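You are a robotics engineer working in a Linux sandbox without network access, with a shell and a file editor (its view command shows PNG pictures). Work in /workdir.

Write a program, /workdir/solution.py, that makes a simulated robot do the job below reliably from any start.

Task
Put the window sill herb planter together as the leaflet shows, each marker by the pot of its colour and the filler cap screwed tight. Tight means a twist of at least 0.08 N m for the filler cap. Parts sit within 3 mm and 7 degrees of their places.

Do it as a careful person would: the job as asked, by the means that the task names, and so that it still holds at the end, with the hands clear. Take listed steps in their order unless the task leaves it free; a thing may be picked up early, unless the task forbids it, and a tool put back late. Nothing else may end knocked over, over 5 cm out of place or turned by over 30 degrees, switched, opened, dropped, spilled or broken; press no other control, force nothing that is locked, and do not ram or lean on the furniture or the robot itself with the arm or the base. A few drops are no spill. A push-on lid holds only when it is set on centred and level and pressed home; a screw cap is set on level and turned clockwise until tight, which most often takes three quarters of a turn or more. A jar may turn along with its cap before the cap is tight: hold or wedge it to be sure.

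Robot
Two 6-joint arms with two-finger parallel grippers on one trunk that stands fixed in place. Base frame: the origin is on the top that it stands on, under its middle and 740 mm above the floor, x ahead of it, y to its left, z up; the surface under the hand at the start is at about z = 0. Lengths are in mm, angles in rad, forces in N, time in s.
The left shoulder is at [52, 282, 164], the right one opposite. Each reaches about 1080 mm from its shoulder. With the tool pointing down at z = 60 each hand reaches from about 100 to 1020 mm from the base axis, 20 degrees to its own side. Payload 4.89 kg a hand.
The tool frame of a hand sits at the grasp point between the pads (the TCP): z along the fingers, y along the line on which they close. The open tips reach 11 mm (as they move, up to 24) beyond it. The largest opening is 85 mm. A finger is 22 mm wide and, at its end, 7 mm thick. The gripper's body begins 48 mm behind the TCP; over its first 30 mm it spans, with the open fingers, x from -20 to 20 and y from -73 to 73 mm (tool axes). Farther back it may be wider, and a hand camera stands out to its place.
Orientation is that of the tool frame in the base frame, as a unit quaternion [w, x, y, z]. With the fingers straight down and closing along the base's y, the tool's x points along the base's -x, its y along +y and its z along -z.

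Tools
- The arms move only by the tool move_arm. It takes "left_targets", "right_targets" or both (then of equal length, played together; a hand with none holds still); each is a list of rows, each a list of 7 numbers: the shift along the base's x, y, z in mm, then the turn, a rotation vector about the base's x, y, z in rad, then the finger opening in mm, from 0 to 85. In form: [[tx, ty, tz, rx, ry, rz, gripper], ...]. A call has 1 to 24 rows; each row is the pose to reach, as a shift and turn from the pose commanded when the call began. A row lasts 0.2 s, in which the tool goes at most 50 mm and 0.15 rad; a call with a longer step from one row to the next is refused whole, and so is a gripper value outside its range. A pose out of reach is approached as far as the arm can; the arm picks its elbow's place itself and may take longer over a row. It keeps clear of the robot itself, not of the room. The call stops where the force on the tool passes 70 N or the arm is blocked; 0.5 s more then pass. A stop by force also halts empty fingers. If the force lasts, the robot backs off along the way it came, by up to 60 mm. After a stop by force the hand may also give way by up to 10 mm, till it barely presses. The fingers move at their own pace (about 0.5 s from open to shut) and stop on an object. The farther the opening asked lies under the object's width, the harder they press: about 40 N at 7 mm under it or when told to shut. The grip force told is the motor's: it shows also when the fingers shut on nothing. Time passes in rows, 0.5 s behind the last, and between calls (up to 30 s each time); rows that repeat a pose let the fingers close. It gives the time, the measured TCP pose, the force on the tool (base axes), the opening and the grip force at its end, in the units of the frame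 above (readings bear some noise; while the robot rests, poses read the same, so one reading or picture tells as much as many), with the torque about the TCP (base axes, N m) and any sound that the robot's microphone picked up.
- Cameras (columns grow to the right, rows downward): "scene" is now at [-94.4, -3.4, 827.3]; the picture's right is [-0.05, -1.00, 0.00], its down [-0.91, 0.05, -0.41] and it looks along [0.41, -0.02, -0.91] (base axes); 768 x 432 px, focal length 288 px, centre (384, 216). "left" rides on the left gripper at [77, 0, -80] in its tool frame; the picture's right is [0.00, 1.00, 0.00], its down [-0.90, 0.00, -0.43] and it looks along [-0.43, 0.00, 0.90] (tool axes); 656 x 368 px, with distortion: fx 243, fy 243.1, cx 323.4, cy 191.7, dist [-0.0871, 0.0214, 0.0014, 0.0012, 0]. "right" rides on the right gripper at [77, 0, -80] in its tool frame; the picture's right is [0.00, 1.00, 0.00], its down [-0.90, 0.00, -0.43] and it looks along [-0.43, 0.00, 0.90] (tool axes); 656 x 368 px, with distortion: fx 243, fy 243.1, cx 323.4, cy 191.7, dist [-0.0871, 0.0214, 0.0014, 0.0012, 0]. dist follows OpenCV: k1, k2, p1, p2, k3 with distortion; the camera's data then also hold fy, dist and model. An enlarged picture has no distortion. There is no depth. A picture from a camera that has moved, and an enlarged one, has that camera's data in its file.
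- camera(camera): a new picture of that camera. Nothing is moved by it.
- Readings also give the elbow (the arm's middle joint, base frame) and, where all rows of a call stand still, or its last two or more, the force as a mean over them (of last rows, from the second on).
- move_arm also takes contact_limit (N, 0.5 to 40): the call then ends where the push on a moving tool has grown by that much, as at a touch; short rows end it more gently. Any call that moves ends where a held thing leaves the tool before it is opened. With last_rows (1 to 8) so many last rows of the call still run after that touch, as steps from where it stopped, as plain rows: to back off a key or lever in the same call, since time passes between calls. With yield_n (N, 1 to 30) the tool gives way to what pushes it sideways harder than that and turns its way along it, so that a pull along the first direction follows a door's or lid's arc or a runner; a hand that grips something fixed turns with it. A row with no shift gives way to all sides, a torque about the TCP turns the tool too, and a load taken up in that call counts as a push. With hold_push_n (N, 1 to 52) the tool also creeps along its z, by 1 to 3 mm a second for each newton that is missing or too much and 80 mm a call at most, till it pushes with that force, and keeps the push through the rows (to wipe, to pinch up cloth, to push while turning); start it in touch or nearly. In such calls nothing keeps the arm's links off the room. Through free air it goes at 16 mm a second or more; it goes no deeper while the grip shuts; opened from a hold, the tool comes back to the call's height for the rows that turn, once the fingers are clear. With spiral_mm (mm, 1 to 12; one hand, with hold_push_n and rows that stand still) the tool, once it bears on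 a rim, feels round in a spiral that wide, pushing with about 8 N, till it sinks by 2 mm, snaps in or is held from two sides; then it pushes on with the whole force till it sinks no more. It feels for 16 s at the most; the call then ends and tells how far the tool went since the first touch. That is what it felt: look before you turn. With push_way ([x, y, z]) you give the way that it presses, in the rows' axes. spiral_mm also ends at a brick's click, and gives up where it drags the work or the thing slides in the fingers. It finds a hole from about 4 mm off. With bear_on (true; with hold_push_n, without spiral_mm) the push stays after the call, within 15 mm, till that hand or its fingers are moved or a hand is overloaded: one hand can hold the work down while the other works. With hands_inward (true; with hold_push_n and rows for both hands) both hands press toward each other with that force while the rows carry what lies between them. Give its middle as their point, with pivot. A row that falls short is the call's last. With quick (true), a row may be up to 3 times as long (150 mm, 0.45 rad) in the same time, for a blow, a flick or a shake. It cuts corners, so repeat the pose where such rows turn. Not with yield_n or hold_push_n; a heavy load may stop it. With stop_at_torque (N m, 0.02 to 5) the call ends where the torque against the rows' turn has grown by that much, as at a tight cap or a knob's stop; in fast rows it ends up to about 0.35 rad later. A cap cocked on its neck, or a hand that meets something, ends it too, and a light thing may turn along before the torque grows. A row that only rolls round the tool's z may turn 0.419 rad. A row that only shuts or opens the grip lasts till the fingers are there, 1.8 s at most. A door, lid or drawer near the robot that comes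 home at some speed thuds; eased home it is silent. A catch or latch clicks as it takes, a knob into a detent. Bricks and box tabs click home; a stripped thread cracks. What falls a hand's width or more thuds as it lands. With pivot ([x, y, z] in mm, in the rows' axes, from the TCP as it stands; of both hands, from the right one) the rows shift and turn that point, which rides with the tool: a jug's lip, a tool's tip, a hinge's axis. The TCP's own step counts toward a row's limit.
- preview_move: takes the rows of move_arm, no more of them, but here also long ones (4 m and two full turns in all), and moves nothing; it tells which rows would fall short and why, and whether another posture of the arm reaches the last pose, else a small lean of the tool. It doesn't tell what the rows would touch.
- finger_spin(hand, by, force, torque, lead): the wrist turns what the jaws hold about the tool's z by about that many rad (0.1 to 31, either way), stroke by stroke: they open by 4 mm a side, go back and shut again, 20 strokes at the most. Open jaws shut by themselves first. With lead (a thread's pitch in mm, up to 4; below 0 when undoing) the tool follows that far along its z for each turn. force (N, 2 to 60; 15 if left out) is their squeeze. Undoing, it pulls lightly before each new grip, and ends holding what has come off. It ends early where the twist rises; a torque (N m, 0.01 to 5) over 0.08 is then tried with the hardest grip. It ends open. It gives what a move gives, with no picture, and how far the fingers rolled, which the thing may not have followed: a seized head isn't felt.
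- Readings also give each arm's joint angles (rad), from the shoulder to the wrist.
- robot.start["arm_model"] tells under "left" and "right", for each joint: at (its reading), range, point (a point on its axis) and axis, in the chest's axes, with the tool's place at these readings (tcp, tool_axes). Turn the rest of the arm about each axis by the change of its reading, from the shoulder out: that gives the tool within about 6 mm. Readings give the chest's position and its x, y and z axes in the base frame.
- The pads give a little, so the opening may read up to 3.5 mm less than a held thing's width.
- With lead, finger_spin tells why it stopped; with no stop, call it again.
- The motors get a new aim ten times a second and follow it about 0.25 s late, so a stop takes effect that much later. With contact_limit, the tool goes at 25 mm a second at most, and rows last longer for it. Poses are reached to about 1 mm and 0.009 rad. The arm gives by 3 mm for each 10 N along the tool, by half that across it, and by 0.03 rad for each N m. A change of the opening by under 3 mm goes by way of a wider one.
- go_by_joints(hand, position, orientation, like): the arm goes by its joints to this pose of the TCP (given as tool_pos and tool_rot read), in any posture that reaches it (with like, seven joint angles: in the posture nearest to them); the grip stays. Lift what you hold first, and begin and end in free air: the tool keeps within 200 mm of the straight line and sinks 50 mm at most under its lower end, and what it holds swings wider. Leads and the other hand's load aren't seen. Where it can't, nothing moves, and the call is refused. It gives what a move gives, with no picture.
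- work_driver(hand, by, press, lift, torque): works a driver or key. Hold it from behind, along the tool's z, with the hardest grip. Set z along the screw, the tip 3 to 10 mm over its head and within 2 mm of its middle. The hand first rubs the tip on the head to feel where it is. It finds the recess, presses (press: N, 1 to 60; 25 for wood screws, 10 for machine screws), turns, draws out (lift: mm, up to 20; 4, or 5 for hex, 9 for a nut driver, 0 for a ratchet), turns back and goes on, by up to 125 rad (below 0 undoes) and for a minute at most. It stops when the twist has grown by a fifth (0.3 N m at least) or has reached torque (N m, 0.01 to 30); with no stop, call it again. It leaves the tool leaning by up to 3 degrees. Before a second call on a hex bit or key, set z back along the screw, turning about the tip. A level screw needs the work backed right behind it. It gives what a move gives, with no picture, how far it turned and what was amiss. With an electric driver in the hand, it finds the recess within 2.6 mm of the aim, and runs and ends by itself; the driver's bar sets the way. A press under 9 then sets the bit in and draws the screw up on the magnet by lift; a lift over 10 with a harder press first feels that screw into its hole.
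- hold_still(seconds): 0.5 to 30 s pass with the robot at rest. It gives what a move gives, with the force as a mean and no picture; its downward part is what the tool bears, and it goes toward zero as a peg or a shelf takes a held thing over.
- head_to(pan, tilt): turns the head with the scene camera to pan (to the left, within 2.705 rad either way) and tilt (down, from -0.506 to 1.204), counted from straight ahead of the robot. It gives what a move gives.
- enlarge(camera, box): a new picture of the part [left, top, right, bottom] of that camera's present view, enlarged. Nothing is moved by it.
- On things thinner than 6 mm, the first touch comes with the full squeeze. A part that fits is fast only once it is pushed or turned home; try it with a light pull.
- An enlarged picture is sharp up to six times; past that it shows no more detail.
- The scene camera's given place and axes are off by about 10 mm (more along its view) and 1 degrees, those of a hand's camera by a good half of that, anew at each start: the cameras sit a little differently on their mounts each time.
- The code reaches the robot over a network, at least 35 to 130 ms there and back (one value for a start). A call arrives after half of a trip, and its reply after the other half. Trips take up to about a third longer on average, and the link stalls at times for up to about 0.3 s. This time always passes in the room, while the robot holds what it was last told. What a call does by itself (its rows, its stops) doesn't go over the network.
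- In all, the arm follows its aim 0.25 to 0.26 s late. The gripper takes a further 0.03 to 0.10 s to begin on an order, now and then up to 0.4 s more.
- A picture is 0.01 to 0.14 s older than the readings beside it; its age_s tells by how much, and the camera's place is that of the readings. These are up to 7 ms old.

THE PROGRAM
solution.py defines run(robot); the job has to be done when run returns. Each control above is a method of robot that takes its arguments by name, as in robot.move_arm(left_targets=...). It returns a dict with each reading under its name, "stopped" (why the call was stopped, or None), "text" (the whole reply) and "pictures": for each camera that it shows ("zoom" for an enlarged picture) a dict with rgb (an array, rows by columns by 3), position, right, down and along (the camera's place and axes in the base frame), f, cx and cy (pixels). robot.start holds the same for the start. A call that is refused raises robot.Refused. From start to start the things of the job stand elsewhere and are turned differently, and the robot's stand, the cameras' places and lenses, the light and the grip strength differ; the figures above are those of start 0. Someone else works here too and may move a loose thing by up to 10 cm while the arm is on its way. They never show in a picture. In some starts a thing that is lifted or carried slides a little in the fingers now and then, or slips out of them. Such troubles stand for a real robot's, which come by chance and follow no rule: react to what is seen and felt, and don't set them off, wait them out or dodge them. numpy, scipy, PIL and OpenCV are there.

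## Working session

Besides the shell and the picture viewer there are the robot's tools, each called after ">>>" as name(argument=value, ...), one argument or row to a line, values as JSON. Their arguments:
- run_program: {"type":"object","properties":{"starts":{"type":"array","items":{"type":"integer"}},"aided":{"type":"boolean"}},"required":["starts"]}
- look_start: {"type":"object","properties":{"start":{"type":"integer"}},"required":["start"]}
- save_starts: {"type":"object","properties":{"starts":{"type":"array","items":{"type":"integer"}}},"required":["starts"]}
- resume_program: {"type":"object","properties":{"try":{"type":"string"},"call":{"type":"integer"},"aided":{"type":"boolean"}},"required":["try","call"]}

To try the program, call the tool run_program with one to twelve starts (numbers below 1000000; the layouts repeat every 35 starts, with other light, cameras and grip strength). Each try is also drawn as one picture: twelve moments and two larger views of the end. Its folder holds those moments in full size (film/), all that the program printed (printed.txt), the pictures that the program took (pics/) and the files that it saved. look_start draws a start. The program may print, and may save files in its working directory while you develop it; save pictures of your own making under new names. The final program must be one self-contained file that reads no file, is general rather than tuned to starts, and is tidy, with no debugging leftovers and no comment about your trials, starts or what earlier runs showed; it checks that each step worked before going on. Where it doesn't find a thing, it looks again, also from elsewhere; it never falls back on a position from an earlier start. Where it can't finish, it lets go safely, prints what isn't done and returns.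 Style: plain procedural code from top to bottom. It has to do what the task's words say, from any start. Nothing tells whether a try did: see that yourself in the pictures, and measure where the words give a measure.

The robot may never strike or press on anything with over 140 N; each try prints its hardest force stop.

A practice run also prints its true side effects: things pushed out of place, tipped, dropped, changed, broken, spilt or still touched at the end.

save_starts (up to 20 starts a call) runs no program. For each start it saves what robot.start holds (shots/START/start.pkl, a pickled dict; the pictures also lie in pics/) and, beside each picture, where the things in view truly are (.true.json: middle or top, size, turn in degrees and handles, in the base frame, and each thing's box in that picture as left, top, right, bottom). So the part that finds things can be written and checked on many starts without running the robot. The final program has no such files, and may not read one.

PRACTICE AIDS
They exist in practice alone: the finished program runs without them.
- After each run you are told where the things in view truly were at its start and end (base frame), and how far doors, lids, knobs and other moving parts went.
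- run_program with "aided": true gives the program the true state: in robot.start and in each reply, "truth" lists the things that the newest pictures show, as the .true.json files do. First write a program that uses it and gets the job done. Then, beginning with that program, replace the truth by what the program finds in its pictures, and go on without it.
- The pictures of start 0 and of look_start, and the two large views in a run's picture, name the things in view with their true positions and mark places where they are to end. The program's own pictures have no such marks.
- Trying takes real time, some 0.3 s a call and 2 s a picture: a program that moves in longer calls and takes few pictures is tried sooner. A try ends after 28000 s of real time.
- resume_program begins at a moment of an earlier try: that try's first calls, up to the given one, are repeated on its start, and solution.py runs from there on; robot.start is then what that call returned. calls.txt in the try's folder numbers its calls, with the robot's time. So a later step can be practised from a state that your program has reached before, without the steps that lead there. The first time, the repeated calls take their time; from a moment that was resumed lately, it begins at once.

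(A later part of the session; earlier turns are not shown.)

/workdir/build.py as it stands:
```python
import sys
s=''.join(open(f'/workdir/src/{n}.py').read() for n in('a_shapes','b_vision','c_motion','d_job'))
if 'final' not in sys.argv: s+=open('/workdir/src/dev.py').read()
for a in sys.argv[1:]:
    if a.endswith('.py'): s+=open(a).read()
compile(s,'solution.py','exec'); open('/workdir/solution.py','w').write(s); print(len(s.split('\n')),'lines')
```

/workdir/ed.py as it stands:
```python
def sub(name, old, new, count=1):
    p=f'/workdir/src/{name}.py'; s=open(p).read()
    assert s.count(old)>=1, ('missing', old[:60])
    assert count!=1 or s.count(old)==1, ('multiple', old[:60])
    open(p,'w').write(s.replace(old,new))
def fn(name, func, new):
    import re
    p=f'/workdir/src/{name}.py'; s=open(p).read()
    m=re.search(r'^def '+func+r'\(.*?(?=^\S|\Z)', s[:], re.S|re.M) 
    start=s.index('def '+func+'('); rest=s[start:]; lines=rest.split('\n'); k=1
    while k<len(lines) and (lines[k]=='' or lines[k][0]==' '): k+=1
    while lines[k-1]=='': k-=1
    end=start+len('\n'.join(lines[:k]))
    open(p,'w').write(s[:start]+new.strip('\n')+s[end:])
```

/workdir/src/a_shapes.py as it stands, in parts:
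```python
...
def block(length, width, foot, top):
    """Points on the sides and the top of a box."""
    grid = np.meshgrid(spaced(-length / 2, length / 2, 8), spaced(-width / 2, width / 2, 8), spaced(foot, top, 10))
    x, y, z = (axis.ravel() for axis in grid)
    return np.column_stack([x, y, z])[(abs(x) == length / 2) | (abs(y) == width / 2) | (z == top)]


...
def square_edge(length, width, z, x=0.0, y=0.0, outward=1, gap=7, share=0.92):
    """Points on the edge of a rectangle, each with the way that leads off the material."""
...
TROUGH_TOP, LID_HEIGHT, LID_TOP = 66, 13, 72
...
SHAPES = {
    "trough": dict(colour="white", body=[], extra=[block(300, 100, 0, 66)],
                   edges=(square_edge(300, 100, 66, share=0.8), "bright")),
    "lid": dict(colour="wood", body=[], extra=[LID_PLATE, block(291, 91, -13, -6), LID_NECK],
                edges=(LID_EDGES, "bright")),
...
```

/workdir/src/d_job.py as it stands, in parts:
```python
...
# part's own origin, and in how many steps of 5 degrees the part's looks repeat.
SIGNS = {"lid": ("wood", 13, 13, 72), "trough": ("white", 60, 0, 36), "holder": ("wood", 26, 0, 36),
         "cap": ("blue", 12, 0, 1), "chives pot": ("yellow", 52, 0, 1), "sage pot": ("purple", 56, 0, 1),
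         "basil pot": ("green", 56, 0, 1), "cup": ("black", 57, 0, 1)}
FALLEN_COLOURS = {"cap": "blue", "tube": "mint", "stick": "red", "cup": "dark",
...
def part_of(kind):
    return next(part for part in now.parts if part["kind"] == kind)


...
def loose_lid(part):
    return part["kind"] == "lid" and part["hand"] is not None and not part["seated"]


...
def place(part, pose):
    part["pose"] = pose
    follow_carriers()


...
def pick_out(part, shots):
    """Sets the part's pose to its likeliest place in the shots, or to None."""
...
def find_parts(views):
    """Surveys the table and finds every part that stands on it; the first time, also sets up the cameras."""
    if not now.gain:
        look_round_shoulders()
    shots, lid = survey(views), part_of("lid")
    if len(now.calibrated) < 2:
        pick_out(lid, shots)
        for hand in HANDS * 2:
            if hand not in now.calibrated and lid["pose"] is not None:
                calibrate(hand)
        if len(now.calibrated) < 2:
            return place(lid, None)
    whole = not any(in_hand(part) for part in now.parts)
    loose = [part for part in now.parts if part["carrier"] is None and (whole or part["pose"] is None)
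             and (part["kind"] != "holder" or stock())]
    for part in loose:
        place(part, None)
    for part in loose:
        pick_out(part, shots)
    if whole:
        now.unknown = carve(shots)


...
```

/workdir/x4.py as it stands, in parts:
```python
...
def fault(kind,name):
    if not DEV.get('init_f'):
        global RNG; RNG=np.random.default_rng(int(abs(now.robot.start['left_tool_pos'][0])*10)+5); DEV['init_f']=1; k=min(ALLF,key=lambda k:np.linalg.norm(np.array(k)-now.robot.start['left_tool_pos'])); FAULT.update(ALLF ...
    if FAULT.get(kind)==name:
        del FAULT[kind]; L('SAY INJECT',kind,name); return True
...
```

>>> run_program(
  starts=[0,1,3,4,7,8,13,14],
  aided=true,
)

```text
start 0: the program ran to its end; ended at 203 s after 141 calls; force stops 0; side effects: none; picture: runs/038_start0/film.png
truly, at the start (base frame, mm): planter trough middle [387.0, -38.0, 33.0], turned -89.0 degrees; planter lid middle [219.0, 8.0, 13.0], turned 86.0 degrees; wick cup middle [161.0, 225.0, 30.0], turned -105.0 degrees; basil pot middle [525.0, 325.0, 51.0], turned 157.0 degrees; basil marker middle [412.0, -309.0, 30.0], turned -92.0 degrees; wick cup middle [339.0, 291.0, 30.0], turned -142.0 degrees; sage pot middle [414.0, 193.0, 51.0], turned -56.0 degrees; sage marker middle [411.0, -364.0, 30.0], turned -92.0 degrees; wick cup middle [62.0, 230.0, 30.0], turned 79.0 degrees; chives pot middle [335.0, 189.0, 54.0], turned -5.0 degrees; chives marker middle [414.0, -254.0, 30.0], turned -92.0 degrees; gauge tube middle [473.0, -276.0, 49.0], turned -92.0 degrees; float stick middle [471.0, -346.0, 56.0], turned -92.0 degrees; filler cap middle [202.0, -221.0, 8.0], turned -102.0 degrees; leaflet middle [585.0, 21.0,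 133.0], turned -88.0 degrees; parts holder middle [442.0, -310.0, 14.0], turned -92.0 degrees
truly, at the end (base frame, mm): planter trough middle [387.0, -38.0, 33.0], turned -89.0 degrees; planter lid middle [387.0, -38.0, 72.0], turned -89.0 degrees; wick cup middle [161.0, 225.0, 30.0], turned -105.0 degrees; basil pot middle [525.0, 325.0, 51.0], turned 157.0 degrees; basil marker middle [412.0, -309.0, 30.0], turned -92.0 degrees; wick cup middle [339.0, 291.0, 30.0], turned -142.0 degrees; sage pot middle [414.0, 193.0, 51.0], turned -56.0 degrees; sage marker middle [411.0, -364.0, 30.0], turned -92.0 degrees; wick cup middle [62.0, 230.0, 30.0], turned 79.0 degrees; chives pot middle [335.0, 189.0, 54.0], turned -5.0 degrees; chives marker middle [414.0, -254.0, 30.0], turned -92.0 degrees; gauge tube middle [473.0, -276.0, 49.0], turned -92.0 degrees; float stick middle [471.0, -346.0, 56.0], turned -92.0 degrees; filler cap middle [202.0, -221.0, 8.0], turned -102.0 degrees; door panel middle [296.0, 497.0, 74.0], turned -90.0 degrees; panel holder middle [261.0, 497.0, 14.0], turned -90.0 degrees
lid: the lid left the fingers
The planter is put together.

start 1: the program ran to its end; ended at 201 s after 140 calls; force stops 0; side effects: none; picture: runs/038_start1/film.png
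truly, at the start (base frame, mm): planter trough middle [337.0, -22.0, 33.0], turned -87.0 degrees; planter lid middle [182.0, -15.0, 13.0], turned 94.0 degrees; wick cup middle [275.0, 194.0, 30.0], turned 102.0 degrees; basil pot middle [342.0, 440.0, 51.0], turned -132.0 degrees; basil marker middle [250.0, -283.0, 30.0], turned -89.0 degrees; wick cup middle [-13.0, 90.0, 30.0], turned -5.0 degrees; sage pot middle [379.0, 200.0, 51.0], turned -168.0 degrees; sage marker middle [251.0, -338.0, 30.0], turned -89.0 degrees; wick cup middle [307.0, 317.0, 30.0], turned -5.0 degrees; chives pot middle [400.0, 306.0, 54.0], turned -87.0 degrees; chives marker middle [249.0, -228.0, 30.0], turned -89.0 degrees; gauge tube middle [310.0, -247.0, 49.0], turned -89.0 degrees; float stick middle [310.0, -317.0, 56.0], turned -89.0 degrees; filler cap middle [74.0, -239.0, 8.0], turned -47.0 degrees; leaflet middle [455.0, 722.0, 133.0], turned -90.0 degrees; parts holder middle [280.0, -283.0, 14.0], turned -89.0 degrees
truly, at the end (base frame, mm): planter trough middle [337.0, -22.0, 33.0], turned -87.0 degrees; planter lid middle [337.0, -22.0, 72.0], turned -87.0 degrees; wick cup middle [275.0, 194.0, 30.0], turned 102.0 degrees; basil pot middle [342.0, 440.0, 51.0], turned -132.0 degrees; basil marker middle [250.0, -283.0, 30.0], turned -89.0 degrees; wick cup middle [-13.0, 90.0, 30.0], turned -5.0 degrees; sage pot middle [379.0, 200.0, 51.0], turned -168.0 degrees; sage marker middle [251.0, -338.0, 30.0], turned -89.0 degrees; wick cup middle [307.0, 317.0, 30.0], turned -5.0 degrees; chives pot middle [400.0, 306.0, 54.0], turned -87.0 degrees; chives marker middle [249.0, -228.0, 30.0], turned -89.0 degrees; gauge tube middle [310.0, -247.0, 49.0], turned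 -89.0 degrees; float stick middle [310.0, -317.0, 56.0], turned -89.0 degrees; filler cap middle [74.0, -239.0, 8.0], turned -47.0 degrees; door panel middle [246.0, 497.0, 74.0], turned -90.0 degrees; leaflet middle [455.0, 722.0, 133.0], turned -90.0 degrees
lid: the lid left the fingers
The planter is put together.

start 3: the program ran to its end; ended at 221 s after 163 calls; force stops 0; side effects: none; picture: runs/038_start3/film.png
truly, at the start (base frame, mm): planter trough middle [391.0, 35.0, 33.0], turned -91.0 degrees; planter lid middle [207.0, 85.0, 13.0], turned 86.0 degrees; wick cup middle [95.0, 238.0, 30.0], turned -98.0 degrees; basil pot middle [517.0, 460.0, 51.0], turned 88.0 degrees; basil marker middle [400.0, -285.0, 30.0], turned -80.0 degrees; wick cup middle [194.0, 320.0, 30.0], turned -95.0 degrees; sage pot middle [405.0, 259.0, 51.0], turned 109.0 degrees; sage marker middle [410.0, -339.0, 30.0], turned -80.0 degrees; wick cup middle [391.0, 420.0, 30.0], turned -159.0 degrees; chives pot middle [395.0, 330.0, 54.0], turned -85.0 degrees; chives marker middle [390.0, -231.0, 30.0], turned -80.0 degrees; gauge tube middle [453.0, -240.0, 49.0], turned -80.0 degrees; float stick middle [465.0, -309.0, 56.0], turned -80.0 degrees; filler cap middle [135.0, -151.0, 8.0], turned -169.0 degrees; leaflet middle [588.0, 125.0, 133.0], turned -94.0 degrees; door panel middle [296.0, 547.0, 74.0], turned -90.0 degrees
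truly, at the end (base frame, mm): planter trough middle [391.0, 35.0, 33.0], turned -91.0 degrees; planter lid middle [391.0, 34.0, 72.0], turned -91.0 degrees; wick cup middle [95.0, 238.0, 30.0], turned -98.0 degrees; basil pot middle [517.0, 460.0, 51.0], turned 88.0 degrees; basil marker middle [400.0, -285.0, 30.0], turned -80.0 degrees; sage pot middle [405.0, 259.0, 51.0], turned 109.0 degrees; sage marker middle [410.0, -339.0, 30.0], turned -80.0 degrees; wick cup middle [391.0, 420.0, 30.0], turned -159.0 degrees; chives pot middle [395.0, 330.0, 54.0], turned -85.0 degrees; chives marker middle [390.0, -231.0, 30.0], turned -80.0 degrees; gauge tube middle [453.0, -240.0, 49.0], turned -80.0 degrees; float stick middle [465.0, -309.0, 56.0], turned -80.0 degrees; filler cap middle [135.0, -151.0, 8.0], turned -169.0 degrees; door panel middle [296.0, 547.0, 74.0], turned -90.0 degrees; name plate middle [221.0, 547.0, 33.0], turned -90.0 degrees; panel holder middle [261.0, 547.0, 14.0], turned -90.0 degrees
lid: the lid left the fingers
lid: the trough is no longer where it was seen
The planter is put together.

start 4: the program ran to its end; ended at 221 s after 155 calls; force stops 0; side effects: none; picture: runs/038_start4/film.png
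truly, at the start (base frame, mm): planter trough middle [403.0, -9.0, 33.0], turned -92.0 degrees; planter lid middle [231.0, -1.0, 13.0], turned 89.0 degrees; wick cup middle [435.0, 428.0, 30.0], turned -89.0 degrees; basil pot middle [392.0, 355.0, 51.0], turned -158.0 degrees; basil marker middle [387.0, -298.0, 30.0], turned -104.0 degrees; wick cup middle [214.0, 205.0, 30.0], turned 109.0 degrees; sage pot middle [350.0, 210.0, 51.0], turned -11.0 degrees; sage marker middle [373.0, -351.0, 30.0], turned -104.0 degrees; wick cup middle [449.0, 270.0, 30.0], turned 135.0 degrees; chives pot middle [284.0, 302.0, 54.0], turned -64.0 degrees; chives marker middle [401.0, -245.0, 30.0], turned -104.0 degrees; gauge tube middle [454.0, -279.0, 49.0], turned -104.0 degrees; float stick middle [436.0, -347.0, 56.0], turned -104.0 degrees; filler cap middle [263.0, -199.0, 8.0], turned -23.0 degrees; leaflet middle [631.0, -47.0, 133.0], turned -90.0 degrees; door panel middle [296.0, 497.0, 74.0], turned -90.0 degrees
truly, at the end (base frame, mm): planter trough middle [403.0, -9.0, 33.0], turned -92.0 degrees; planter lid middle [403.0, -10.0, 72.0], turned -92.0 degrees; wick cup middle [435.0, 428.0, 30.0], turned -89.0 degrees; basil pot middle [392.0, 355.0, 51.0], turned -158.0 degrees; basil marker middle [387.0, -298.0, 30.0], turned -104.0 degrees; wick cup middle [214.0, 205.0, 30.0], turned 109.0 degrees; sage pot middle [350.0, 210.0, 51.0], turned -11.0 degrees; sage marker middle [373.0, -351.0, 30.0], turned -104.0 degrees; wick cup middle [449.0, 270.0, 30.0], turned 135.0 degrees; chives pot middle [284.0, 302.0, 54.0], turned -64.0 degrees; chives marker middle [401.0, -245.0, 30.0], turned -104.0 degrees; gauge tube middle [454.0, -279.0, 49.0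], turned -104.0 degrees; float stick middle [436.0, -347.0, 56.0], turned -104.0 degrees; filler cap middle [263.0, -199.0, 8.0], turned -23.0 degrees; door panel middle [296.0, 497.0, 74.0], turned -90.0 degrees; name plate middle [221.0, 497.0, 33.0], turned -90.0 degrees
lid: the lid left the fingers
lid: the trough is no longer where it was seen
The planter is put together.

start 7: the program ran to its end; ended at 206 s after 145 calls; force stops 0; side effects: none; picture: runs/038_start7/film.png
truly, at the start (base frame, mm): planter trough middle [392.0, 67.0, 33.0], turned -95.0 degrees; planter lid middle [233.0, 11.0, 13.0], turned 94.0 degrees; wick cup middle [210.0, 236.0, 30.0], turned 117.0 degrees; basil pot middle [324.0, 435.0, 51.0], turned 51.0 degrees; basil marker middle [389.0, -244.0, 30.0], turned -93.0 degrees; sage pot middle [382.0, 354.0, 51.0], turned 93.0 degrees; sage marker middle [387.0, -299.0, 30.0], turned -93.0 degrees; wick cup middle [460.0, 423.0, 30.0], turned -114.0 degrees; chives pot middle [594.0, 322.0, 54.0], turned 95.0 degrees; chives marker middle [392.0, -189.0, 30.0], turned -93.0 degrees; gauge tube middle [451.0, -212.0, 49.0], turned -93.0 degrees; float stick middle [448.0, -282.0, 56.0], turned -93.0 degrees; filler cap middle [257.0, -204.0, 8.0], turned -103.0 degrees; leaflet middle [615.0, 46.0, 133.0], turned -87.0 degrees; parts holder middle [419.0, -246.0, 14.0], turned -93.0 degrees; leaflet middle [505.0, 822.0, 133.0], turned -90.0 degrees
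truly, at the end (base frame, mm): planter trough middle [392.0, 67.0, 33.0], turned -95.0 degrees; planter lid middle [391.0, 67.0, 72.0], turned -95.0 degrees; wick cup middle [210.0, 236.0, 30.0], turned 117.0 degrees; basil pot middle [324.0, 435.0, 51.0], turned 51.0 degrees; basil marker middle [389.0, -244.0, 30.0], turned -93.0 degrees; sage pot middle [382.0, 354.0, 51.0], turned 93.0 degrees; sage marker middle [387.0, -299.0, 30.0], turned -93.0 degrees; wick cup middle [460.0, 423.0, 30.0], turned -114.0 degrees; chives pot middle [594.0, 322.0, 54.0], turned 95.0 degrees; chives marker middle [392.0, -189.0, 30.0], turned -93.0 degrees; gauge tube middle [451.0, -212.0, 49.0], turned -93.0 degrees; float stick middle [448.0, -282.0, 56.0], turned -93.0 degrees; filler cap middle [257.0, -204.0, 8.0], turned -103.0 degrees; door panel middle [296.0, 597.0, 74.0], turned -90.0 degrees; name plate middle [221.0, 597.0, 33.0], turned -90.0 degrees; panel holder middle [261.0, 597.0, 14.0], turned -90.0 degrees
lid: the lid left the fingers
The planter is put together.

start 8: the program ran to its end; ended at 211 s after 154 calls; force stops 0; side effects: none; picture: runs/038_start8/film.png
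truly, at the start (base frame, mm): planter trough middle [388.0, -13.0, 33.0], turned -89.0 degrees; planter lid middle [200.0, -118.0, 13.0], turned -66.0 degrees; wick cup middle [193.0, 151.0, 30.0], turned -95.0 degrees; basil pot middle [385.0, 412.0, 51.0], turned -129.0 degrees; basil marker middle [390.0, -334.0, 30.0], turned -96.0 degrees; wick cup middle [277.0, 158.0, 30.0], turned -8.0 degrees; sage pot middle [357.0, 188.0, 51.0], turned 9.0 degrees; sage marker middle [384.0, -389.0, 30.0], turned -96.0 degrees; chives pot middle [474.0, 293.0, 54.0], turned 48.0 degrees; chives marker middle [396.0, -279.0, 30.0], turned -96.0 degrees; gauge tube middle [454.0, -306.0, 49.0], turned -96.0 degrees; float stick middle [446.0, -375.0, 56.0], turned -96.0 degrees; filler cap middle [283.0, -315.0, 8.0], turned -28.0 degrees; leaflet middle [594.0, 2.0, 133.0], turned -95.0 degrees; door panel middle [296.0, 497.0, 74.0], turned -90.0 degrees; leaflet middle [505.0, 722.0, 133.0], turned -90.0 degrees
truly, at the end (base frame, mm): planter trough middle [388.0, -13.0, 33.0], turned -89.0 degrees; planter lid middle [387.0, -14.0, 72.0], turned -89.0 degrees; wick cup middle [193.0, 151.0, 30.0], turned -95.0 degrees; basil pot middle [385.0, 412.0, 51.0], turned -129.0 degrees; basil marker middle [390.0, -334.0, 30.0], turned -96.0 degrees; wick cup middle [277.0, 158.0, 30.0], turned -8.0 degrees; sage pot middle [357.0, 188.0, 51.0], turned 9.0 degrees; sage marker middle [384.0, -389.0, 30.0], turned -96.0 degrees; chives pot middle [474.0, 293.0, 54.0], turned 48.0 degrees; chives marker middle [396.0, -279.0, 30.0], turned -96.0 degrees; gauge tube middle [454.0, -306.0, 49.0], turned -96.0 degrees; float stick middle [446.0, -375.0, 56.0], turned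 -96.0 degrees; filler cap middle [283.0, -315.0, 8.0], turned -28.0 degrees; door panel middle [296.0, 497.0, 74.0], turned -90.0 degrees; panel holder middle [261.0, 497.0, 14.0], turned -90.0 degrees; parts holder middle [420.0, -337.0, 14.0], turned -96.0 degrees
lid: the lid left the fingers
lid: the trough is no longer where it was seen
The planter is put together.

start 13: the program ran to its end; ended at 278 s after 197 calls; force stops 0; side effects: none; picture: runs/038_start13/film.png
truly, at the start (base frame, mm): planter trough middle [328.0, 1.0, 33.0], turned -89.0 degrees; planter lid middle [181.0, 20.0, 13.0], turned 87.0 degrees; wick cup middle [260.0, 221.0, 30.0], turned -177.0 degrees; basil pot middle [356.0, 351.0, 51.0], turned -145.0 degrees; basil marker middle [368.0, -268.0, 30.0], turned -119.0 degrees; wick cup middle [552.0, 362.0, 30.0], turned -166.0 degrees; sage pot middle [391.0, 227.0, 51.0], turned 113.0 degrees; sage marker middle [341.0, -317.0, 30.0], turned -119.0 degrees; wick cup middle [272.0, 373.0, 30.0], turned 87.0 degrees; chives pot middle [553.0, 280.0, 54.0], turned -26.0 degrees; chives marker middle [394.0, -220.0, 30.0], turned -119.0 degrees; gauge tube middle [437.0, -266.0, 49.0], turned -119.0 degrees; float stick middle [404.0, -328.0, 56.0], turned -119.0 degrees; filler cap middle [259.0, -279.0, 8.0], turned 50.0 degrees; leaflet middle [610.0, -24.0, 133.0], turned -87.0 degrees; door panel middle [296.0, 497.0, 74.0], turned -90.0 degrees
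truly, at the end (base frame, mm): planter trough middle [325.0, 1.0, 33.0], turned -89.0 degrees; planter lid middle [324.0, 1.0, 72.0], turned -89.0 degrees; wick cup middle [260.0, 221.0, 30.0], turned -177.0 degrees; basil pot middle [356.0, 351.0, 51.0], turned -145.0 degrees; basil marker middle [368.0, -268.0, 30.0], turned -119.0 degrees; wick cup middle [552.0, 362.0, 30.0], turned -166.0 degrees; sage pot middle [391.0, 227.0, 51.0], turned 113.0 degrees; sage marker middle [341.0, -317.0, 30.0], turned -119.0 degrees; wick cup middle [272.0, 373.0, 30.0], turned 87.0 degrees; chives pot middle [553.0, 280.0, 54.0], turned -26.0 degrees; chives marker middle [394.0, -220.0, 30.0], turned -119.0 degrees; gauge tube middle [437.0, -266.0, 49.0], turned -119.0 degrees; float stick middle [404.0, -328.0, 56.0], turned -119.0 degrees; filler cap middle [259.0, -279.0, 8.0], turned 50.0 degrees; door panel middle [296.0, 497.0, 74.0], turned -90.0 degrees; name plate middle [221.0, 497.0, 33.0], turned -90.0 degrees
lid: the lid left the fingers
lid: the trough is no longer where it was seen
The planter is put together.

start 14: the program ran to its end; ended at 232 s after 156 calls; force stops 0; side effects: none; picture: runs/038_start14/film.png
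truly, at the start (base frame, mm): planter trough middle [437.0, -39.0, 33.0], turned -96.0 degrees; planter lid middle [260.0, 1.0, 13.0], turned 90.0 degrees; wick cup middle [142.0, 203.0, 30.0], turned -17.0 degrees; basil pot middle [524.0, 350.0, 51.0], turned 70.0 degrees; basil marker middle [300.0, -340.0, 30.0], turned -97.0 degrees; wick cup middle [375.0, 236.0, 30.0], turned 8.0 degrees; sage pot middle [472.0, 247.0, 51.0], turned -60.0 degrees; sage marker middle [294.0, -394.0, 30.0], turned -97.0 degrees; wick cup middle [224.0, 315.0, 30.0], turned -94.0 degrees; chives pot middle [431.0, 343.0, 54.0], turned -167.0 degrees; chives marker middle [306.0, -285.0, 30.0], turned -97.0 degrees; gauge tube middle [364.0, -312.0, 49.0], turned -97.0 degrees; float stick middle [356.0, -381.0, 56.0], turned -97.0 degrees; filler cap middle [194.0, -200.0, 8.0], turned -121.0 degrees; leaflet middle [631.0, -24.0, 133.0], turned -90.0 degrees; door panel middle [296.0, 497.0, 74.0], turned -90.0 degrees
truly, at the end (base frame, mm): planter trough middle [437.0, -39.0, 33.0], turned -96.0 degrees; planter lid middle [436.0, -39.0, 72.0], turned -96.0 degrees; wick cup middle [142.0, 203.0, 30.0], turned -17.0 degrees; basil pot middle [524.0, 350.0, 51.0], turned 70.0 degrees; basil marker middle [300.0, -340.0, 30.0], turned -97.0 degrees; wick cup middle [375.0, 236.0, 30.0], turned 8.0 degrees; sage pot middle [472.0, 247.0, 51.0], turned -60.0 degrees; sage marker middle [294.0, -394.0, 30.0], turned -97.0 degrees; wick cup middle [224.0, 315.0, 30.0], turned -94.0 degrees; chives pot middle [431.0, 343.0, 54.0], turned -167.0 degrees; chives marker middle [306.0, -285.0, 30.0], turned -97.0 degrees; gauge tube middle [364.0, -312.0, 49.0], turned -97.0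 degrees; float stick middle [356.0, -381.0, 56.0], turned -97.0 degrees; filler cap middle [194.0, -200.0, 8.0], turned -121.0 degrees; door panel middle [296.0, 497.0, 74.0], turned -90.0 degrees; name plate middle [221.0, 497.0, 33.0], turned -90.0 degrees
lid: the lid left the fingers
The planter is put together.
```

```bash
cd /workdir; for n in 0 1 3 4 7 8 13 14; do echo == $n; grep -v preview runs/038_start$n/dev.txt | sed -n '/left the fingers/,$p' | grep -E "found (lid|trough)|look . (lid|trough)|hold lid|SAY|spiral" | grep -v "look . lid FAIL" | cut -c1-170 | sed -n '2,12p'; done
```

```text
== 0
[71 145s]  found lid err [1.2 0.3] dfoot 1.6 dyaw 0.1 tilt 18.7/19 true [274.0, -14.0, 58.0]
[71 145s]  found trough err [0.5 0.2] dfoot -0.0 dyaw -179.8 tilt 0.0/0 true [387.0, -38.0, 33.0]
[74 169s]   look r lid OK [0.94] moved [ 0.2  0.2 -0.4] err [1.5 0.5] dfoot 1.7 dyaw 0.1 tilt 18.6/19 true [274.0, -14.0, 58.0] # 28
[77 171s]   look r lid OK [0.93] moved [-0.  -0.1 -0.1] err [1.5 0.4] dfoot 1.5 dyaw 0.0 tilt 18.6/19 true [274.0, -14.0, 58.0] # 29
[84 180s]   hold lid [0.92] w 30.5 moved [1.1 1.  0.6] err [1.6 0.6] dfoot 2.0 dyaw 0.1 tilt 18.7/19 true [275.0, -12.0, 89.0] # 30
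[88 187s]   hold lid [0.94] w 30.5 moved [0.3 1.4 0.1] err [1.5 0.5] dfoot -0.2 dyaw 0.2 tilt 0.4/0 true [411.0, -36.0, 198.0] # 31
[89 187s]   look r trough OK [1.0] moved [-0.2 -0.5 -0. ] err [ 0.3 -0.3] dfoot -0.0 dyaw -179.7 tilt 0.0/0 true [387.0, -38.0, 33.0] # 32
[96 198s]   look r lid OK [1.0] moved [-0.2  0.1  0.1] err [0.5 0. ] dfoot 0.1 dyaw 0.2 tilt 0.0/0 true [387.0, -38.0, 72.0] # 33
[98 203s] SAY The planter is put together.
== 1
[71 142s]  found lid err [-1.4 -0.1] dfoot -1.9 dyaw -0.4 tilt 0.7/0 true [190.0, -25.0, 13.0]
[71 142s]  found trough err [-1.5  0.2] dfoot -0.0 dyaw -179.6 tilt 0.0/0 true [338.0, -22.0, 33.0]
[75 169s]   look r lid OK [0.92] moved [0.7 0.7 1.3] err [-0.7  0.6] dfoot -0.2 dyaw -0.5 tilt 0.2/0 true [190.0, -25.0, 13.0] # 28
[77 170s]   look r lid OK [0.93] moved [-0.1  0.1  0. ] err [-0.8  0.7] dfoot -0.2 dyaw -0.5 tilt 0.2/0 true [190.0, -25.0, 13.0] # 29
[82 176s]   hold lid [0.83] w 30.6 moved [-0.4  0.3  0.3] err [-0.6  0.1] dfoot -0.5 dyaw -0.4 tilt 0.2/0 true [190.0, -23.0, 42.0] # 30
[86 185s]   hold lid [0.82] w 30.6 moved [-1.  -0.1 -0.3] err [ 0.2 -0.9] dfoot 0.8 dyaw 0.4 tilt 0.3/0 true [360.0, -19.0, 195.0] # 31
[87 185s]   look r trough OK [1.0] moved [ 0.2 -0.3 -0. ] err [-1.3 -0.2] dfoot -0.0 dyaw -179.7 tilt 0.0/0 true [338.0, -22.0, 33.0] # 32
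[95 196s]   look r lid OK [0.98] moved [ 0.3 -0.1  0.3] err [-0.4 -0.5] dfoot 0.2 dyaw 0.4 tilt 0.0/0 true [337.0, -22.0, 72.0] # 33
[97 201s] SAY The planter is put together.
== 3
[75 151s]  found lid err [0.  0.6] dfoot -0.2 dyaw 0.5 tilt 0.3/0 true [355.0, 51.0, 79.0]
[75 151s]  found trough err [-430.   129.7] dfoot -0.0 dyaw -179.0 tilt 0.0/0 true [391.0, 35.0, 33.0]
[77 170s]   look l lid OK [0.95] moved [-0.2 -0.6 -0.2] err [-0.1 -0.1] dfoot 0.1 dyaw 0.6 tilt 0.1/0 true [355.0, 51.0, 79.0] # 28
[79 171s]   look l lid OK [0.96] moved [-0.1 -0.  -0.1] err [-0.2 -0.1] dfoot -0.1 dyaw 0.6 tilt 0.1/0 true [355.0, 51.0, 79.0] # 29
[84 176s]   hold lid [0.9] w 30.4 moved [-0.2 -0.4 -0.2] err [-0.1 -0.7] dfoot 0.3 dyaw -0.2 tilt 0.2/0 true [356.0, 51.0, 108.0] # 30
[87 181s]   hold lid [0.93] w 30.7 moved [-0.4  0.   0.8] err [ 0.1 -0.3] dfoot 0.8 dyaw -0.0 tilt 3.6/4 true [-14.0, 165.0, 202.0] # 31
[88 181s]   look l trough FAIL [0.19] moved [-4.6 -4.8 -0. ] err [-434.6  124.8] dfoot -0.0 dyaw 176.6 tilt 0.0/0 true [391.0, 35.0, 33.0] # 32
[88 181s] SAY lid: the trough is no longer where it was seen
[95 195s]  found trough err [ 0.7 -0.2] dfoot -0.0 dyaw 179.9 tilt 0.0/0 true [391.0, 35.0, 33.0]
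[99 205s]   hold lid [0.91] w 30.4 moved [-0.2 -0.4 -0.1] err [-0.  -0.3] dfoot 0.0 dyaw 0.5 tilt 3.2/3 true [416.0, 32.0, 198.0] # 36
[100 205s]   look l trough OK [1.0] moved [-1.6 -0.7 -0. ] err [-0.9 -0.9] dfoot -0.0 dyaw -180.0 tilt 0.0/0 true [391.0, 35.0, 33.0] # 37
== 4
[72 147s]  found lid err [-0.7 -3.6] dfoot 0.9 dyaw 0.3 tilt 5.2/6 true [430.0, -10.0, 77.0]
[72 147s]  found trough err [-115.  559.] dfoot -0.0 dyaw -177.8 tilt 0.0/0 true [403.0, -9.0, 33.0]
[74 167s]   look l lid OK [0.99] moved [ 0.8  2.5 -2.3] err [ 0.2 -1.1] dfoot 0.6 dyaw 0.3 tilt 5.8/6 true [430.0, -10.0, 77.0] # 30
[76 168s]   look l lid OK [0.94] moved [ 0.  -0.1  0. ] err [ 0.2 -1.2] dfoot 0.7 dyaw 0.3 tilt 5.8/6 true [430.0, -10.0, 77.0] # 31
[80 174s]   hold lid [0.9] w 30.7 moved [ 0.8 -1.1 -0.1] err [ 0.8 -0.9] dfoot 0.5 dyaw 0.2 tilt 5.7/6 true [430.0, -11.0, 107.0] # 32
[83 180s]   hold lid [0.68, 0.68, 0.69, 0.69, 0.17, 0.21, 0.69, 0.69, 0.69, 0.69, 0.69, 0.06, 0.3, 0.38, 0.28, 0.31, 0.24, 0.27] w 30.7 moved [-0.3  0.3  0.1] err [ 0.3 -
[84 180s]   look l trough FAIL [0.0] moved [0. 0. 0.] err [-115.   559.1] dfoot -0.0 dyaw -177.8 tilt 0.0/0 true [403.0, -9.0, 33.0] # 34
[84 180s] SAY lid: the trough is no longer where it was seen
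[91 194s]  found trough err [ 1.  -1.2] dfoot -0.0 dyaw -179.8 tilt 0.0/0 true [403.0, -9.0, 33.0]
[95 205s]   hold lid [0.91] w 30.7 moved [0.3 0.2 0.1] err [ 0.8 -0.6] dfoot -0.2 dyaw 0.4 tilt 0.3/0 true [428.0, -10.0, 196.0] # 38
[96 205s]   look l trough OK [1.0] moved [-0.9 -0.  -0. ] err [ 0.1 -1.2] dfoot -0.0 dyaw -179.7 tilt 0.0/0 true [403.0, -9.0, 33.0] # 39
== 7
[74 153s]  found lid err [ 0.  -1.3] dfoot 0.2 dyaw -0.4 tilt 0.6/0 true [241.0, 6.0, 13.0]
[74 153s]  found trough err [-0.7 -0.1] dfoot -0.0 dyaw -179.5 tilt 0.0/0 true [392.0, 67.0, 33.0]
[76 174s]   look l lid OK [0.98] moved [ 0.8  1.3 -1.6] err [ 0.8 -0. ] dfoot -0.1 dyaw -0.3 tilt 0.1/0 true [241.0, 6.0, 13.0] # 28
[78 175s]   look l lid OK [0.98] moved [-0.2 -0.1 -0. ] err [ 0.7 -0.2] dfoot -0.0 dyaw -0.3 tilt 0.1/0 true [241.0, 6.0, 13.0] # 29
[84 181s]   hold lid [0.93] w 30.5 moved [ 0.7  0.2 -0.2] err [0.9 0.5] dfoot 0.1 dyaw -0.2 tilt 0.0/0 true [241.0, 5.0, 44.0] # 30
[88 190s]   hold lid [0.93] w 30.5 moved [ 1.9  0.2 -0.1] err [1.5 0.5] dfoot 0.5 dyaw 0.6 tilt 0.2/0 true [419.0, 65.0, 197.0] # 31
[89 190s]   look l trough OK [1.0] moved [1.1 0.3 0. ] err [0.4 0.1] dfoot -0.0 dyaw -179.5 tilt 0.0/0 true [392.0, 67.0, 33.0] # 32
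[99 201s]   look l lid OK [0.99] moved [-0.1 -0.3 -0. ] err [1.4 0.3] dfoot -0.0 dyaw 0.6 tilt 0.0/0 true [391.0, 67.0, 72.0] # 33
[101 206s] SAY The planter is put together.
== 8
[71 137s]  found lid err [ 0.2 -1.1] dfoot 0.7 dyaw -0.5 tilt 5.0/5 true [410.0, -13.0, 76.0]
[71 137s]  found trough err [-427.   177.8] dfoot -0.0 dyaw 178.4 tilt 0.0/0 true [388.0, -13.0, 33.0]
[73 158s]   look l lid OK [0.99] moved [ 0.8  1.9 -0.1] err [1.1 0.8] dfoot 0.4 dyaw -0.3 tilt 5.4/5 true [410.0, -13.0, 76.0] # 30
[75 160s]   look l lid OK [0.97] moved [ 0.2  0.1 -0.1] err [1.3 0.9] dfoot 0.3 dyaw -0.3 tilt 5.4/5 true [410.0, -13.0, 76.0] # 31
[79 164s]   hold lid [0.87] w 30.6 moved [-0.1  0.9 -0.1] err [0.4 1.2] dfoot 0.9 dyaw -0.4 tilt 5.4/5 true [411.0, -13.0, 106.0] # 32
[82 170s]   hold lid [0.86] w 30.9 moved [-0.2 -0.   1.1] err [0.2 0.5] dfoot 0.9 dyaw -0.4 tilt 3.6/4 true [-14.0, 165.0, 201.0] # 33
[83 170s]   look l trough FAIL [0.18] moved [-5.3 -4.1 -0. ] err [-432.3  173.8] dfoot -0.0 dyaw 174.5 tilt 0.0/0 true [388.0, -13.0, 33.0] # 34
[83 170s] SAY lid: the trough is no longer where it was seen
[90 184s]  found trough err [-1.2 -0.4] dfoot -0.0 dyaw 179.5 tilt 0.0/0 true [388.0, -13.0, 33.0]
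[94 194s]   hold lid [0.9] w 30.2 moved [ 0.4 -0.4 -0.9] err [0.8 0.4] dfoot 0.4 dyaw -0.2 tilt 2.5/2 true [410.0, -14.0, 196.0] # 38
[95 194s]   look l trough OK [1.0] moved [ 1.2  0.6 -0. ] err [0.1 0.2] dfoot -0.0 dyaw 179.8 tilt 0.0/0 true [388.0, -13.0, 33.0] # 39
== 13
[70 136s]  found lid err [-1.5 -0.2] dfoot 3.2 dyaw -0.1 tilt 17.3/19 true [307.0, -3.0, 78.0]
[70 136s]  found trough None
[96 194s]  found lid err [-0.1  0.2] dfoot 3.7 dyaw -0.2 tilt 17.8/19 true [307.0, -3.0, 78.0]
[96 194s]  found trough err [-34.5 549.7] dfoot -0.0 dyaw 179.1 tilt 0.0/0 true [328.0, 1.0, 33.0]
[99 224s]   look l lid OK [0.95] moved [-1.  -1.1 -0.9] err [-1.2 -0.9] dfoot 1.9 dyaw 0.0 tilt 19.5/19 true [307.0, -3.0, 78.0] # 40
[101 225s]   look l lid OK [0.97] moved [-0.1 -0.1  0.1] err [-1.3 -1. ] dfoot 2.0 dyaw 0.0 tilt 19.5/19 true [307.0, -3.0, 78.0] # 41
[107 232s]   hold lid [0.88] w 30.7 moved [-0.1 -0.7 -0.4] err [-0.8 -0.5] dfoot 2.6 dyaw -0.1 tilt 19.2/19 true [305.0, -5.0, 108.0] # 42
[112 244s]   hold lid [0.75] w 30.6 moved [ 0.5 -1.8  0.5] err [ 0.5 -1.3] dfoot 0.6 dyaw 0.1 tilt 0.3/0 true [315.0, 551.0, 196.0] # 43
[113 244s]   look l trough FAIL [0.2] moved [-20.4  -4.9   0. ] err [-51.9 544.8] dfoot -0.0 dyaw 179.3 tilt 0.0/0 true [325.0, 1.0, 33.0] # 44
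[113 244s] SAY lid: the trough is no longer where it was seen
[120 254s]  found trough err [0.7 0.6] dfoot -0.0 dyaw 179.9 tilt 0.0/0 true [325.0, 1.0, 33.0]
== 14
[82 170s]  found lid err [ 0.3 -0.3] dfoot -1.1 dyaw -0.0 tilt 0.1/0 true [242.0, 5.0, 13.0]
[82 170s]  found trough err [ 0.6 -0.6] dfoot -0.0 dyaw -179.7 tilt 0.0/0 true [437.0, -39.0, 33.0]
[86 197s]   look r lid OK [0.98] moved [-0.1 -0.3  0.6] err [ 0.2 -0.6] dfoot -0.6 dyaw -0.0 tilt 0.2/0 true [242.0, 5.0, 13.0] # 31
[88 198s]   look r lid OK [0.94] moved [-0.1 -0.2  0.2] err [ 0.1 -0.8] dfoot -0.3 dyaw -0.0 tilt 0.1/0 true [242.0, 5.0, 13.0] # 32
[94 205s]   hold lid [0.98] w 30.4 moved [-0.2 -1.  -0.2] err [-0.3 -0.3] dfoot -0.4 dyaw -0.2 tilt 0.1/0 true [242.0, 2.0, 42.0] # 33
[98 215s]   hold lid [0.93] w 30.4 moved [ 0.  -1.5  0.9] err [-0.3  0.1] dfoot 0.1 dyaw -0.5 tilt 0.3/0 true [460.0, -48.0, 196.0] # 34
[99 215s]   look r trough OK [1.0] moved [-0.8  0.5 -0. ] err [-0.2 -0.1] dfoot -0.0 dyaw -179.7 tilt 0.0/0 true [437.0, -39.0, 33.0] # 35
[108 227s]   look r lid OK [0.99] moved [-0.4 -0.3  0.2] err [ 0.3 -0.9] dfoot 0.1 dyaw 0.3 tilt 0.1/0 true [436.0, -39.0, 72.0] # 36
[110 232s] SAY The planter is put together.
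```

```bash
cd /workdir; python3 - <<'EOF'
from ed import *
sub('d_job','''    for part in loose:
        place(part, None)
    for part in loose:
        pick_out(part, shots)
''','''    trough_pose = part_of("trough")["pose"]
    for part in loose:
        place(part, None)
    for part in loose:
        # A lid that has slipped may hide the trough, which then keeps its place until it is looked at.
        if part["kind"] == "trough" and trough_pose is not None and loose_lid(lid):
            place(part, trough_pose)
        else:
            pick_out(part, shots)
''')
sub('a_shapes','''extra=[block(300, 100, 0, 66)],
                   edges=(square_edge(300, 100, 66, share=0.8), "bright")),''','''extra=[block(300, 100, 0, TROUGH_TOP)],
                   edges=(square_edge(300, 100, TROUGH_TOP, share=0.8), "bright")),''')
sub('a_shapes','block(291, 91, -13, -6)','block(291, 91, -LID_HEIGHT, -6)')
sub('d_job','''SIGNS = {"lid": ("wood", 13, 13, 72), "trough": ("white", 60, 0, 36), "holder": ("wood", 26, 0, 36),
         "cap": ("blue", 12, 0, 1), "chives pot": ("yellow", 52, 0, 1), "sage pot": ("purple", 56, 0, 1),
         "basil pot": ("green", 56, 0, 1), "cup": ("black", 57, 0, 1)}''','''SIGNS = {"lid": ("wood", LID_HEIGHT, LID_HEIGHT, 72), "trough": ("white", 60, 0, 36), "holder": ("wood", 26, 0, 36),
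         "cap": ("blue", 12, 0, 1), "chives pot": ("yellow", 52, 0, 1), "sage pot": ("purple", 56, 0, 1),
         "basil pot": ("green", 56, 0, 1), "cup": ("black", 57, 0, 1)}''')
EOF
awk 'length>120' src/[a-d]_*.py; python3 mkfault.py "{4:{'lid':'seat'},13:{'lid':'carry'},0:{},1:{},2:{},3:{},5:{},6:{},7:{},8:{},9:{},10:{},11:{},12:{},14:{},15:{},16:{},17:{},18:{},19:{}}" 5; sed -i 's/; FAULT.update(ALLF\[k\])/; FAULT.update(ALLF[k] if np.linalg.norm(np.array(k)-now.robot.start["left_tool_pos"])<0.3 else {})/' x4.py; python3 build.py x4.py
```

```text
1752 lines
```

>>> run_program(
  starts=[20,4,13,5],
  aided=true,
)

```text
start 20: the program ran to its end; ended at 537 s after 454 calls; force stops 0; side effects: none; picture: runs/039_start20/film.png
truly, at the start (base frame, mm): planter trough middle [415.0, -37.0, 33.0], turned -85.0 degrees; planter lid middle [165.0, 4.0, 13.0], turned 109.0 degrees; wick cup middle [511.0, 380.0, 30.0], turned -50.0 degrees; basil pot middle [152.0, 294.0, 51.0], turned -82.0 degrees; basil marker middle [379.0, -333.0, 30.0], turned -87.0 degrees; wick cup middle [325.0, 283.0, 30.0], turned -9.0 degrees; sage pot middle [429.0, 166.0, 51.0], turned 165.0 degrees; sage marker middle [381.0, -388.0, 30.0], turned -87.0 degrees; wick cup middle [417.0, 335.0, 30.0], turned -34.0 degrees; chives pot middle [316.0, 166.0, 54.0], turned -80.0 degrees; chives marker middle [376.0, -278.0, 30.0], turned -87.0 degrees; gauge tube middle [437.0, -295.0, 49.0], turned -87.0 degrees; float stick middle [440.0, -365.0, 56.0], turned -87.0 degrees; filler cap middle [185.0, -269.0, 8.0], turned 97.0 degrees; door panel middle [296.0, 497.0, 74.0], turned -90.0 degrees; leaflet middle [601.0, 6.0, 133.0], turned -91.0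 degrees
truly, at the end (base frame, mm): planter trough middle [415.0, -38.0, 33.0], turned -85.0 degrees; planter lid middle [415.0, -38.0, 72.0], turned -85.0 degrees; wick cup middle [429.0, -83.0, 57.0], turned -160.0 degrees; basil pot middle [415.0, 70.0, 87.0], turned 33.0 degrees; basil marker middle [372.0, 65.0, 74.0], turned -85.0 degrees; wick cup middle [415.0, 69.0, 57.0], turned -51.0 degrees; sage pot middle [422.0, -7.0, 87.0], turned -165.0 degrees; sage marker middle [378.0, -11.0, 74.0], turned -85.0 degrees; wick cup middle [422.0, -7.0, 57.0], turned -112.0 degrees; chives pot middle [429.0, -83.0, 90.0], turned -91.0 degrees; chives marker middle [385.0, -87.0, 74.0], turned -85.0 degrees; gauge tube middle [450.0, -148.0, 60.0], turned -31.0 degrees; float stick middle [450.0, -148.0, 72.0], turned -76.0 degrees; filler cap middle [406.0, -152.0, 80.0], turned 9.0 degrees; door panel middle [296.0, 497.0, 74.0], turned -90.0 degrees; name plate middle [221.0, 497.0, 33.0], turned -90.0 degrees
The planter is put together.

start 4: the program ran to its end; ended at 679 s after 540 calls; force stops 0; side effects: none; picture: runs/039_start4/film.png
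truly, at the start (base frame, mm): planter trough middle [403.0, -9.0, 33.0], turned -92.0 degrees; planter lid middle [231.0, -1.0, 13.0], turned 89.0 degrees; wick cup middle [435.0, 428.0, 30.0], turned -89.0 degrees; basil pot middle [392.0, 355.0, 51.0], turned -158.0 degrees; basil marker middle [387.0, -298.0, 30.0], turned -104.0 degrees; wick cup middle [214.0, 205.0, 30.0], turned 109.0 degrees; sage pot middle [350.0, 210.0, 51.0], turned -11.0 degrees; sage marker middle [373.0, -351.0, 30.0], turned -104.0 degrees; wick cup middle [449.0, 270.0, 30.0], turned 135.0 degrees; chives pot middle [284.0, 302.0, 54.0], turned -64.0 degrees; chives marker middle [401.0, -245.0, 30.0], turned -104.0 degrees; gauge tube middle [454.0, -279.0, 49.0], turned -104.0 degrees; float stick middle [436.0, -347.0, 56.0], turned -104.0 degrees; filler cap middle [263.0, -199.0, 8.0], turned -23.0 degrees; leaflet middle [631.0, -47.0, 133.0], turned -90.0 degrees; door panel middle [296.0, 497.0, 74.0], turned -90.0 degrees
truly, at the end (base frame, mm): planter trough middle [404.0, -10.0, 33.0], turned -92.0 degrees; planter lid middle [403.0, -10.0, 72.0], turned -92.0 degrees; wick cup middle [415.0, 19.0, 57.0], turned 179.0 degrees; basil pot middle [417.0, 95.0, 87.0], turned -164.0 degrees; basil marker middle [373.0, 97.0, 74.0], turned -92.0 degrees; wick cup middle [417.0, 95.0, 57.0], turned 88.0 degrees; sage pot middle [414.0, 19.0, 87.0], turned -36.0 degrees; sage marker middle [370.0, 21.0, 74.0], turned -91.0 degrees; wick cup middle [411.0, -57.0, 57.0], turned 107.0 degrees; chives pot middle [411.0, -57.0, 90.0], turned -102.0 degrees; chives marker middle [367.0, -55.0, 74.0], turned -92.0 degrees; gauge tube middle [424.0, -124.0, 60.0], turned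 -126.0 degrees; float stick middle [424.0, -124.0, 72.0], turned -102.0 degrees; filler cap middle [381.0, -123.0, 80.0], turned -35.0 degrees; door panel middle [296.0, 497.0, 74.0], turned -90.0 degrees; name plate middle [221.0, 497.0, 33.0], turned -90.0 degrees
lid: the lid left the fingers
cap: the cap is no longer where it was seen
The planter is put together.

start 13: the program ran to its end; ended at 635 s after 569 calls; force stops 0; side effects: none; picture: runs/039_start13/film.png
truly, at the start (base frame, mm): planter trough middle [328.0, 1.0, 33.0], turned -89.0 degrees; planter lid middle [181.0, 20.0, 13.0], turned 87.0 degrees; wick cup middle [260.0, 221.0, 30.0], turned -177.0 degrees; basil pot middle [356.0, 351.0, 51.0], turned -145.0 degrees; basil marker middle [368.0, -268.0, 30.0], turned -119.0 degrees; wick cup middle [552.0, 362.0, 30.0], turned -166.0 degrees; sage pot middle [391.0, 227.0, 51.0], turned 113.0 degrees; sage marker middle [341.0, -317.0, 30.0], turned -119.0 degrees; wick cup middle [272.0, 373.0, 30.0], turned 87.0 degrees; chives pot middle [553.0, 280.0, 54.0], turned -26.0 degrees; chives marker middle [394.0, -220.0, 30.0], turned -119.0 degrees; gauge tube middle [437.0, -266.0, 49.0], turned -119.0 degrees; float stick middle [404.0, -328.0, 56.0], turned -119.0 degrees; filler cap middle [259.0, -279.0, 8.0], turned 50.0 degrees; leaflet middle [610.0, -24.0, 133.0], turned -87.0 degrees; door panel middle [296.0, 497.0, 74.0], turned -90.0 degrees
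truly, at the end (base frame, mm): planter trough middle [329.0, 1.0, 33.0], turned -89.0 degrees; planter lid middle [329.0, 1.0, 72.0], turned -89.0 degrees; wick cup middle [336.0, 107.0, 57.0], turned 149.0 degrees; basil pot middle [336.0, 107.0, 87.0], turned -161.0 degrees; basil marker middle [293.0, 107.0, 74.0], turned -89.0 degrees; wick cup middle [339.0, -45.0, 57.0], turned -143.0 degrees; sage pot middle [340.0, 31.0, 87.0], turned 82.0 degrees; sage marker middle [295.0, 30.0, 74.0], turned -89.0 degrees; wick cup middle [339.0, 31.0, 57.0], turned -177.0 degrees; chives pot middle [340.0, -45.0, 90.0], turned -72.0 degrees; chives marker middle [296.0, -45.0, 74.0], turned -89.0 degrees; gauge tube middle [358.0, -111.0, 60.0], turned -125.0 degrees; float stick middle [358.0, -111.0, 72.0], turned -118.0 degrees; filler cap middle [313.0, -112.0, 80.0], turned 43.0 degrees; door panel middle [296.0, 497.0, 74.0], turned -90.0 degrees; name plate middle [221.0, 497.0, 33.0], turned -90.0 degrees
lid: the lid left the fingers
The planter is put together.

start 5: the program ran to its end; ended at 563 s after 482 calls; force stops 0; side effects: none; picture: runs/039_start5/film.png
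truly, at the start (base frame, mm): planter trough middle [423.0, -14.0, 33.0], turned -88.0 degrees; planter lid middle [128.0, -96.0, 13.0], turned 96.0 degrees; wick cup middle [108.0, 235.0, 30.0], turned 126.0 degrees; basil pot middle [251.0, 324.0, 51.0], turned 14.0 degrees; basil marker middle [331.0, -350.0, 30.0], turned -68.0 degrees; wick cup middle [188.0, 132.0, 30.0], turned 104.0 degrees; sage pot middle [421.0, 246.0, 51.0], turned -35.0 degrees; sage marker middle [352.0, -401.0, 30.0], turned -68.0 degrees; wick cup middle [435.0, 423.0, 30.0], turned -104.0 degrees; chives pot middle [327.0, 338.0, 54.0], turned 110.0 degrees; chives marker middle [310.0, -300.0, 30.0], turned -68.0 degrees; gauge tube middle [374.0, -295.0, 49.0], turned -68.0 degrees; float stick middle [400.0, -360.0, 56.0], turned -68.0 degrees; filler cap middle [230.0, -252.0, 8.0], turned 73.0 degrees; leaflet middle [619.0, -61.0, 133.0], turned -87.0 degrees; door panel middle [296.0, 497.0, 74.0], turned -90.0 degrees
truly, at the end (base frame, mm): planter trough middle [423.0, -14.0, 33.0], turned -88.0 degrees; planter lid middle [424.0, -13.0, 72.0], turned -88.0 degrees; wick cup middle [431.0, 93.0, 57.0], turned -129.0 degrees; basil pot middle [432.0, 93.0, 87.0], turned 73.0 degrees; basil marker middle [388.0, 92.0, 74.0], turned -89.0 degrees; wick cup middle [434.0, 18.0, 57.0], turned 74.0 degrees; sage pot middle [434.0, 18.0, 87.0], turned -77.0 degrees; sage marker middle [390.0, 16.0, 74.0], turned -88.0 degrees; wick cup middle [436.0, -59.0, 57.0], turned -134.0 degrees; chives pot middle [436.0, -58.0, 90.0], turned 52.0 degrees; chives marker middle [391.0, -60.0, 74.0], turned -88.0 degrees; gauge tube middle [453.0, -125.0, 60.0], turned -44.0 degrees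; float stick middle [453.0, -124.0, 72.0], turned -47.0 degrees; filler cap middle [409.0, -127.0, 80.0], turned 148.0 degrees; door panel middle [296.0, 497.0, 74.0], turned -90.0 degrees; panel holder middle [261.0, 497.0, 14.0], turned -90.0 degrees
The planter is put together.
```

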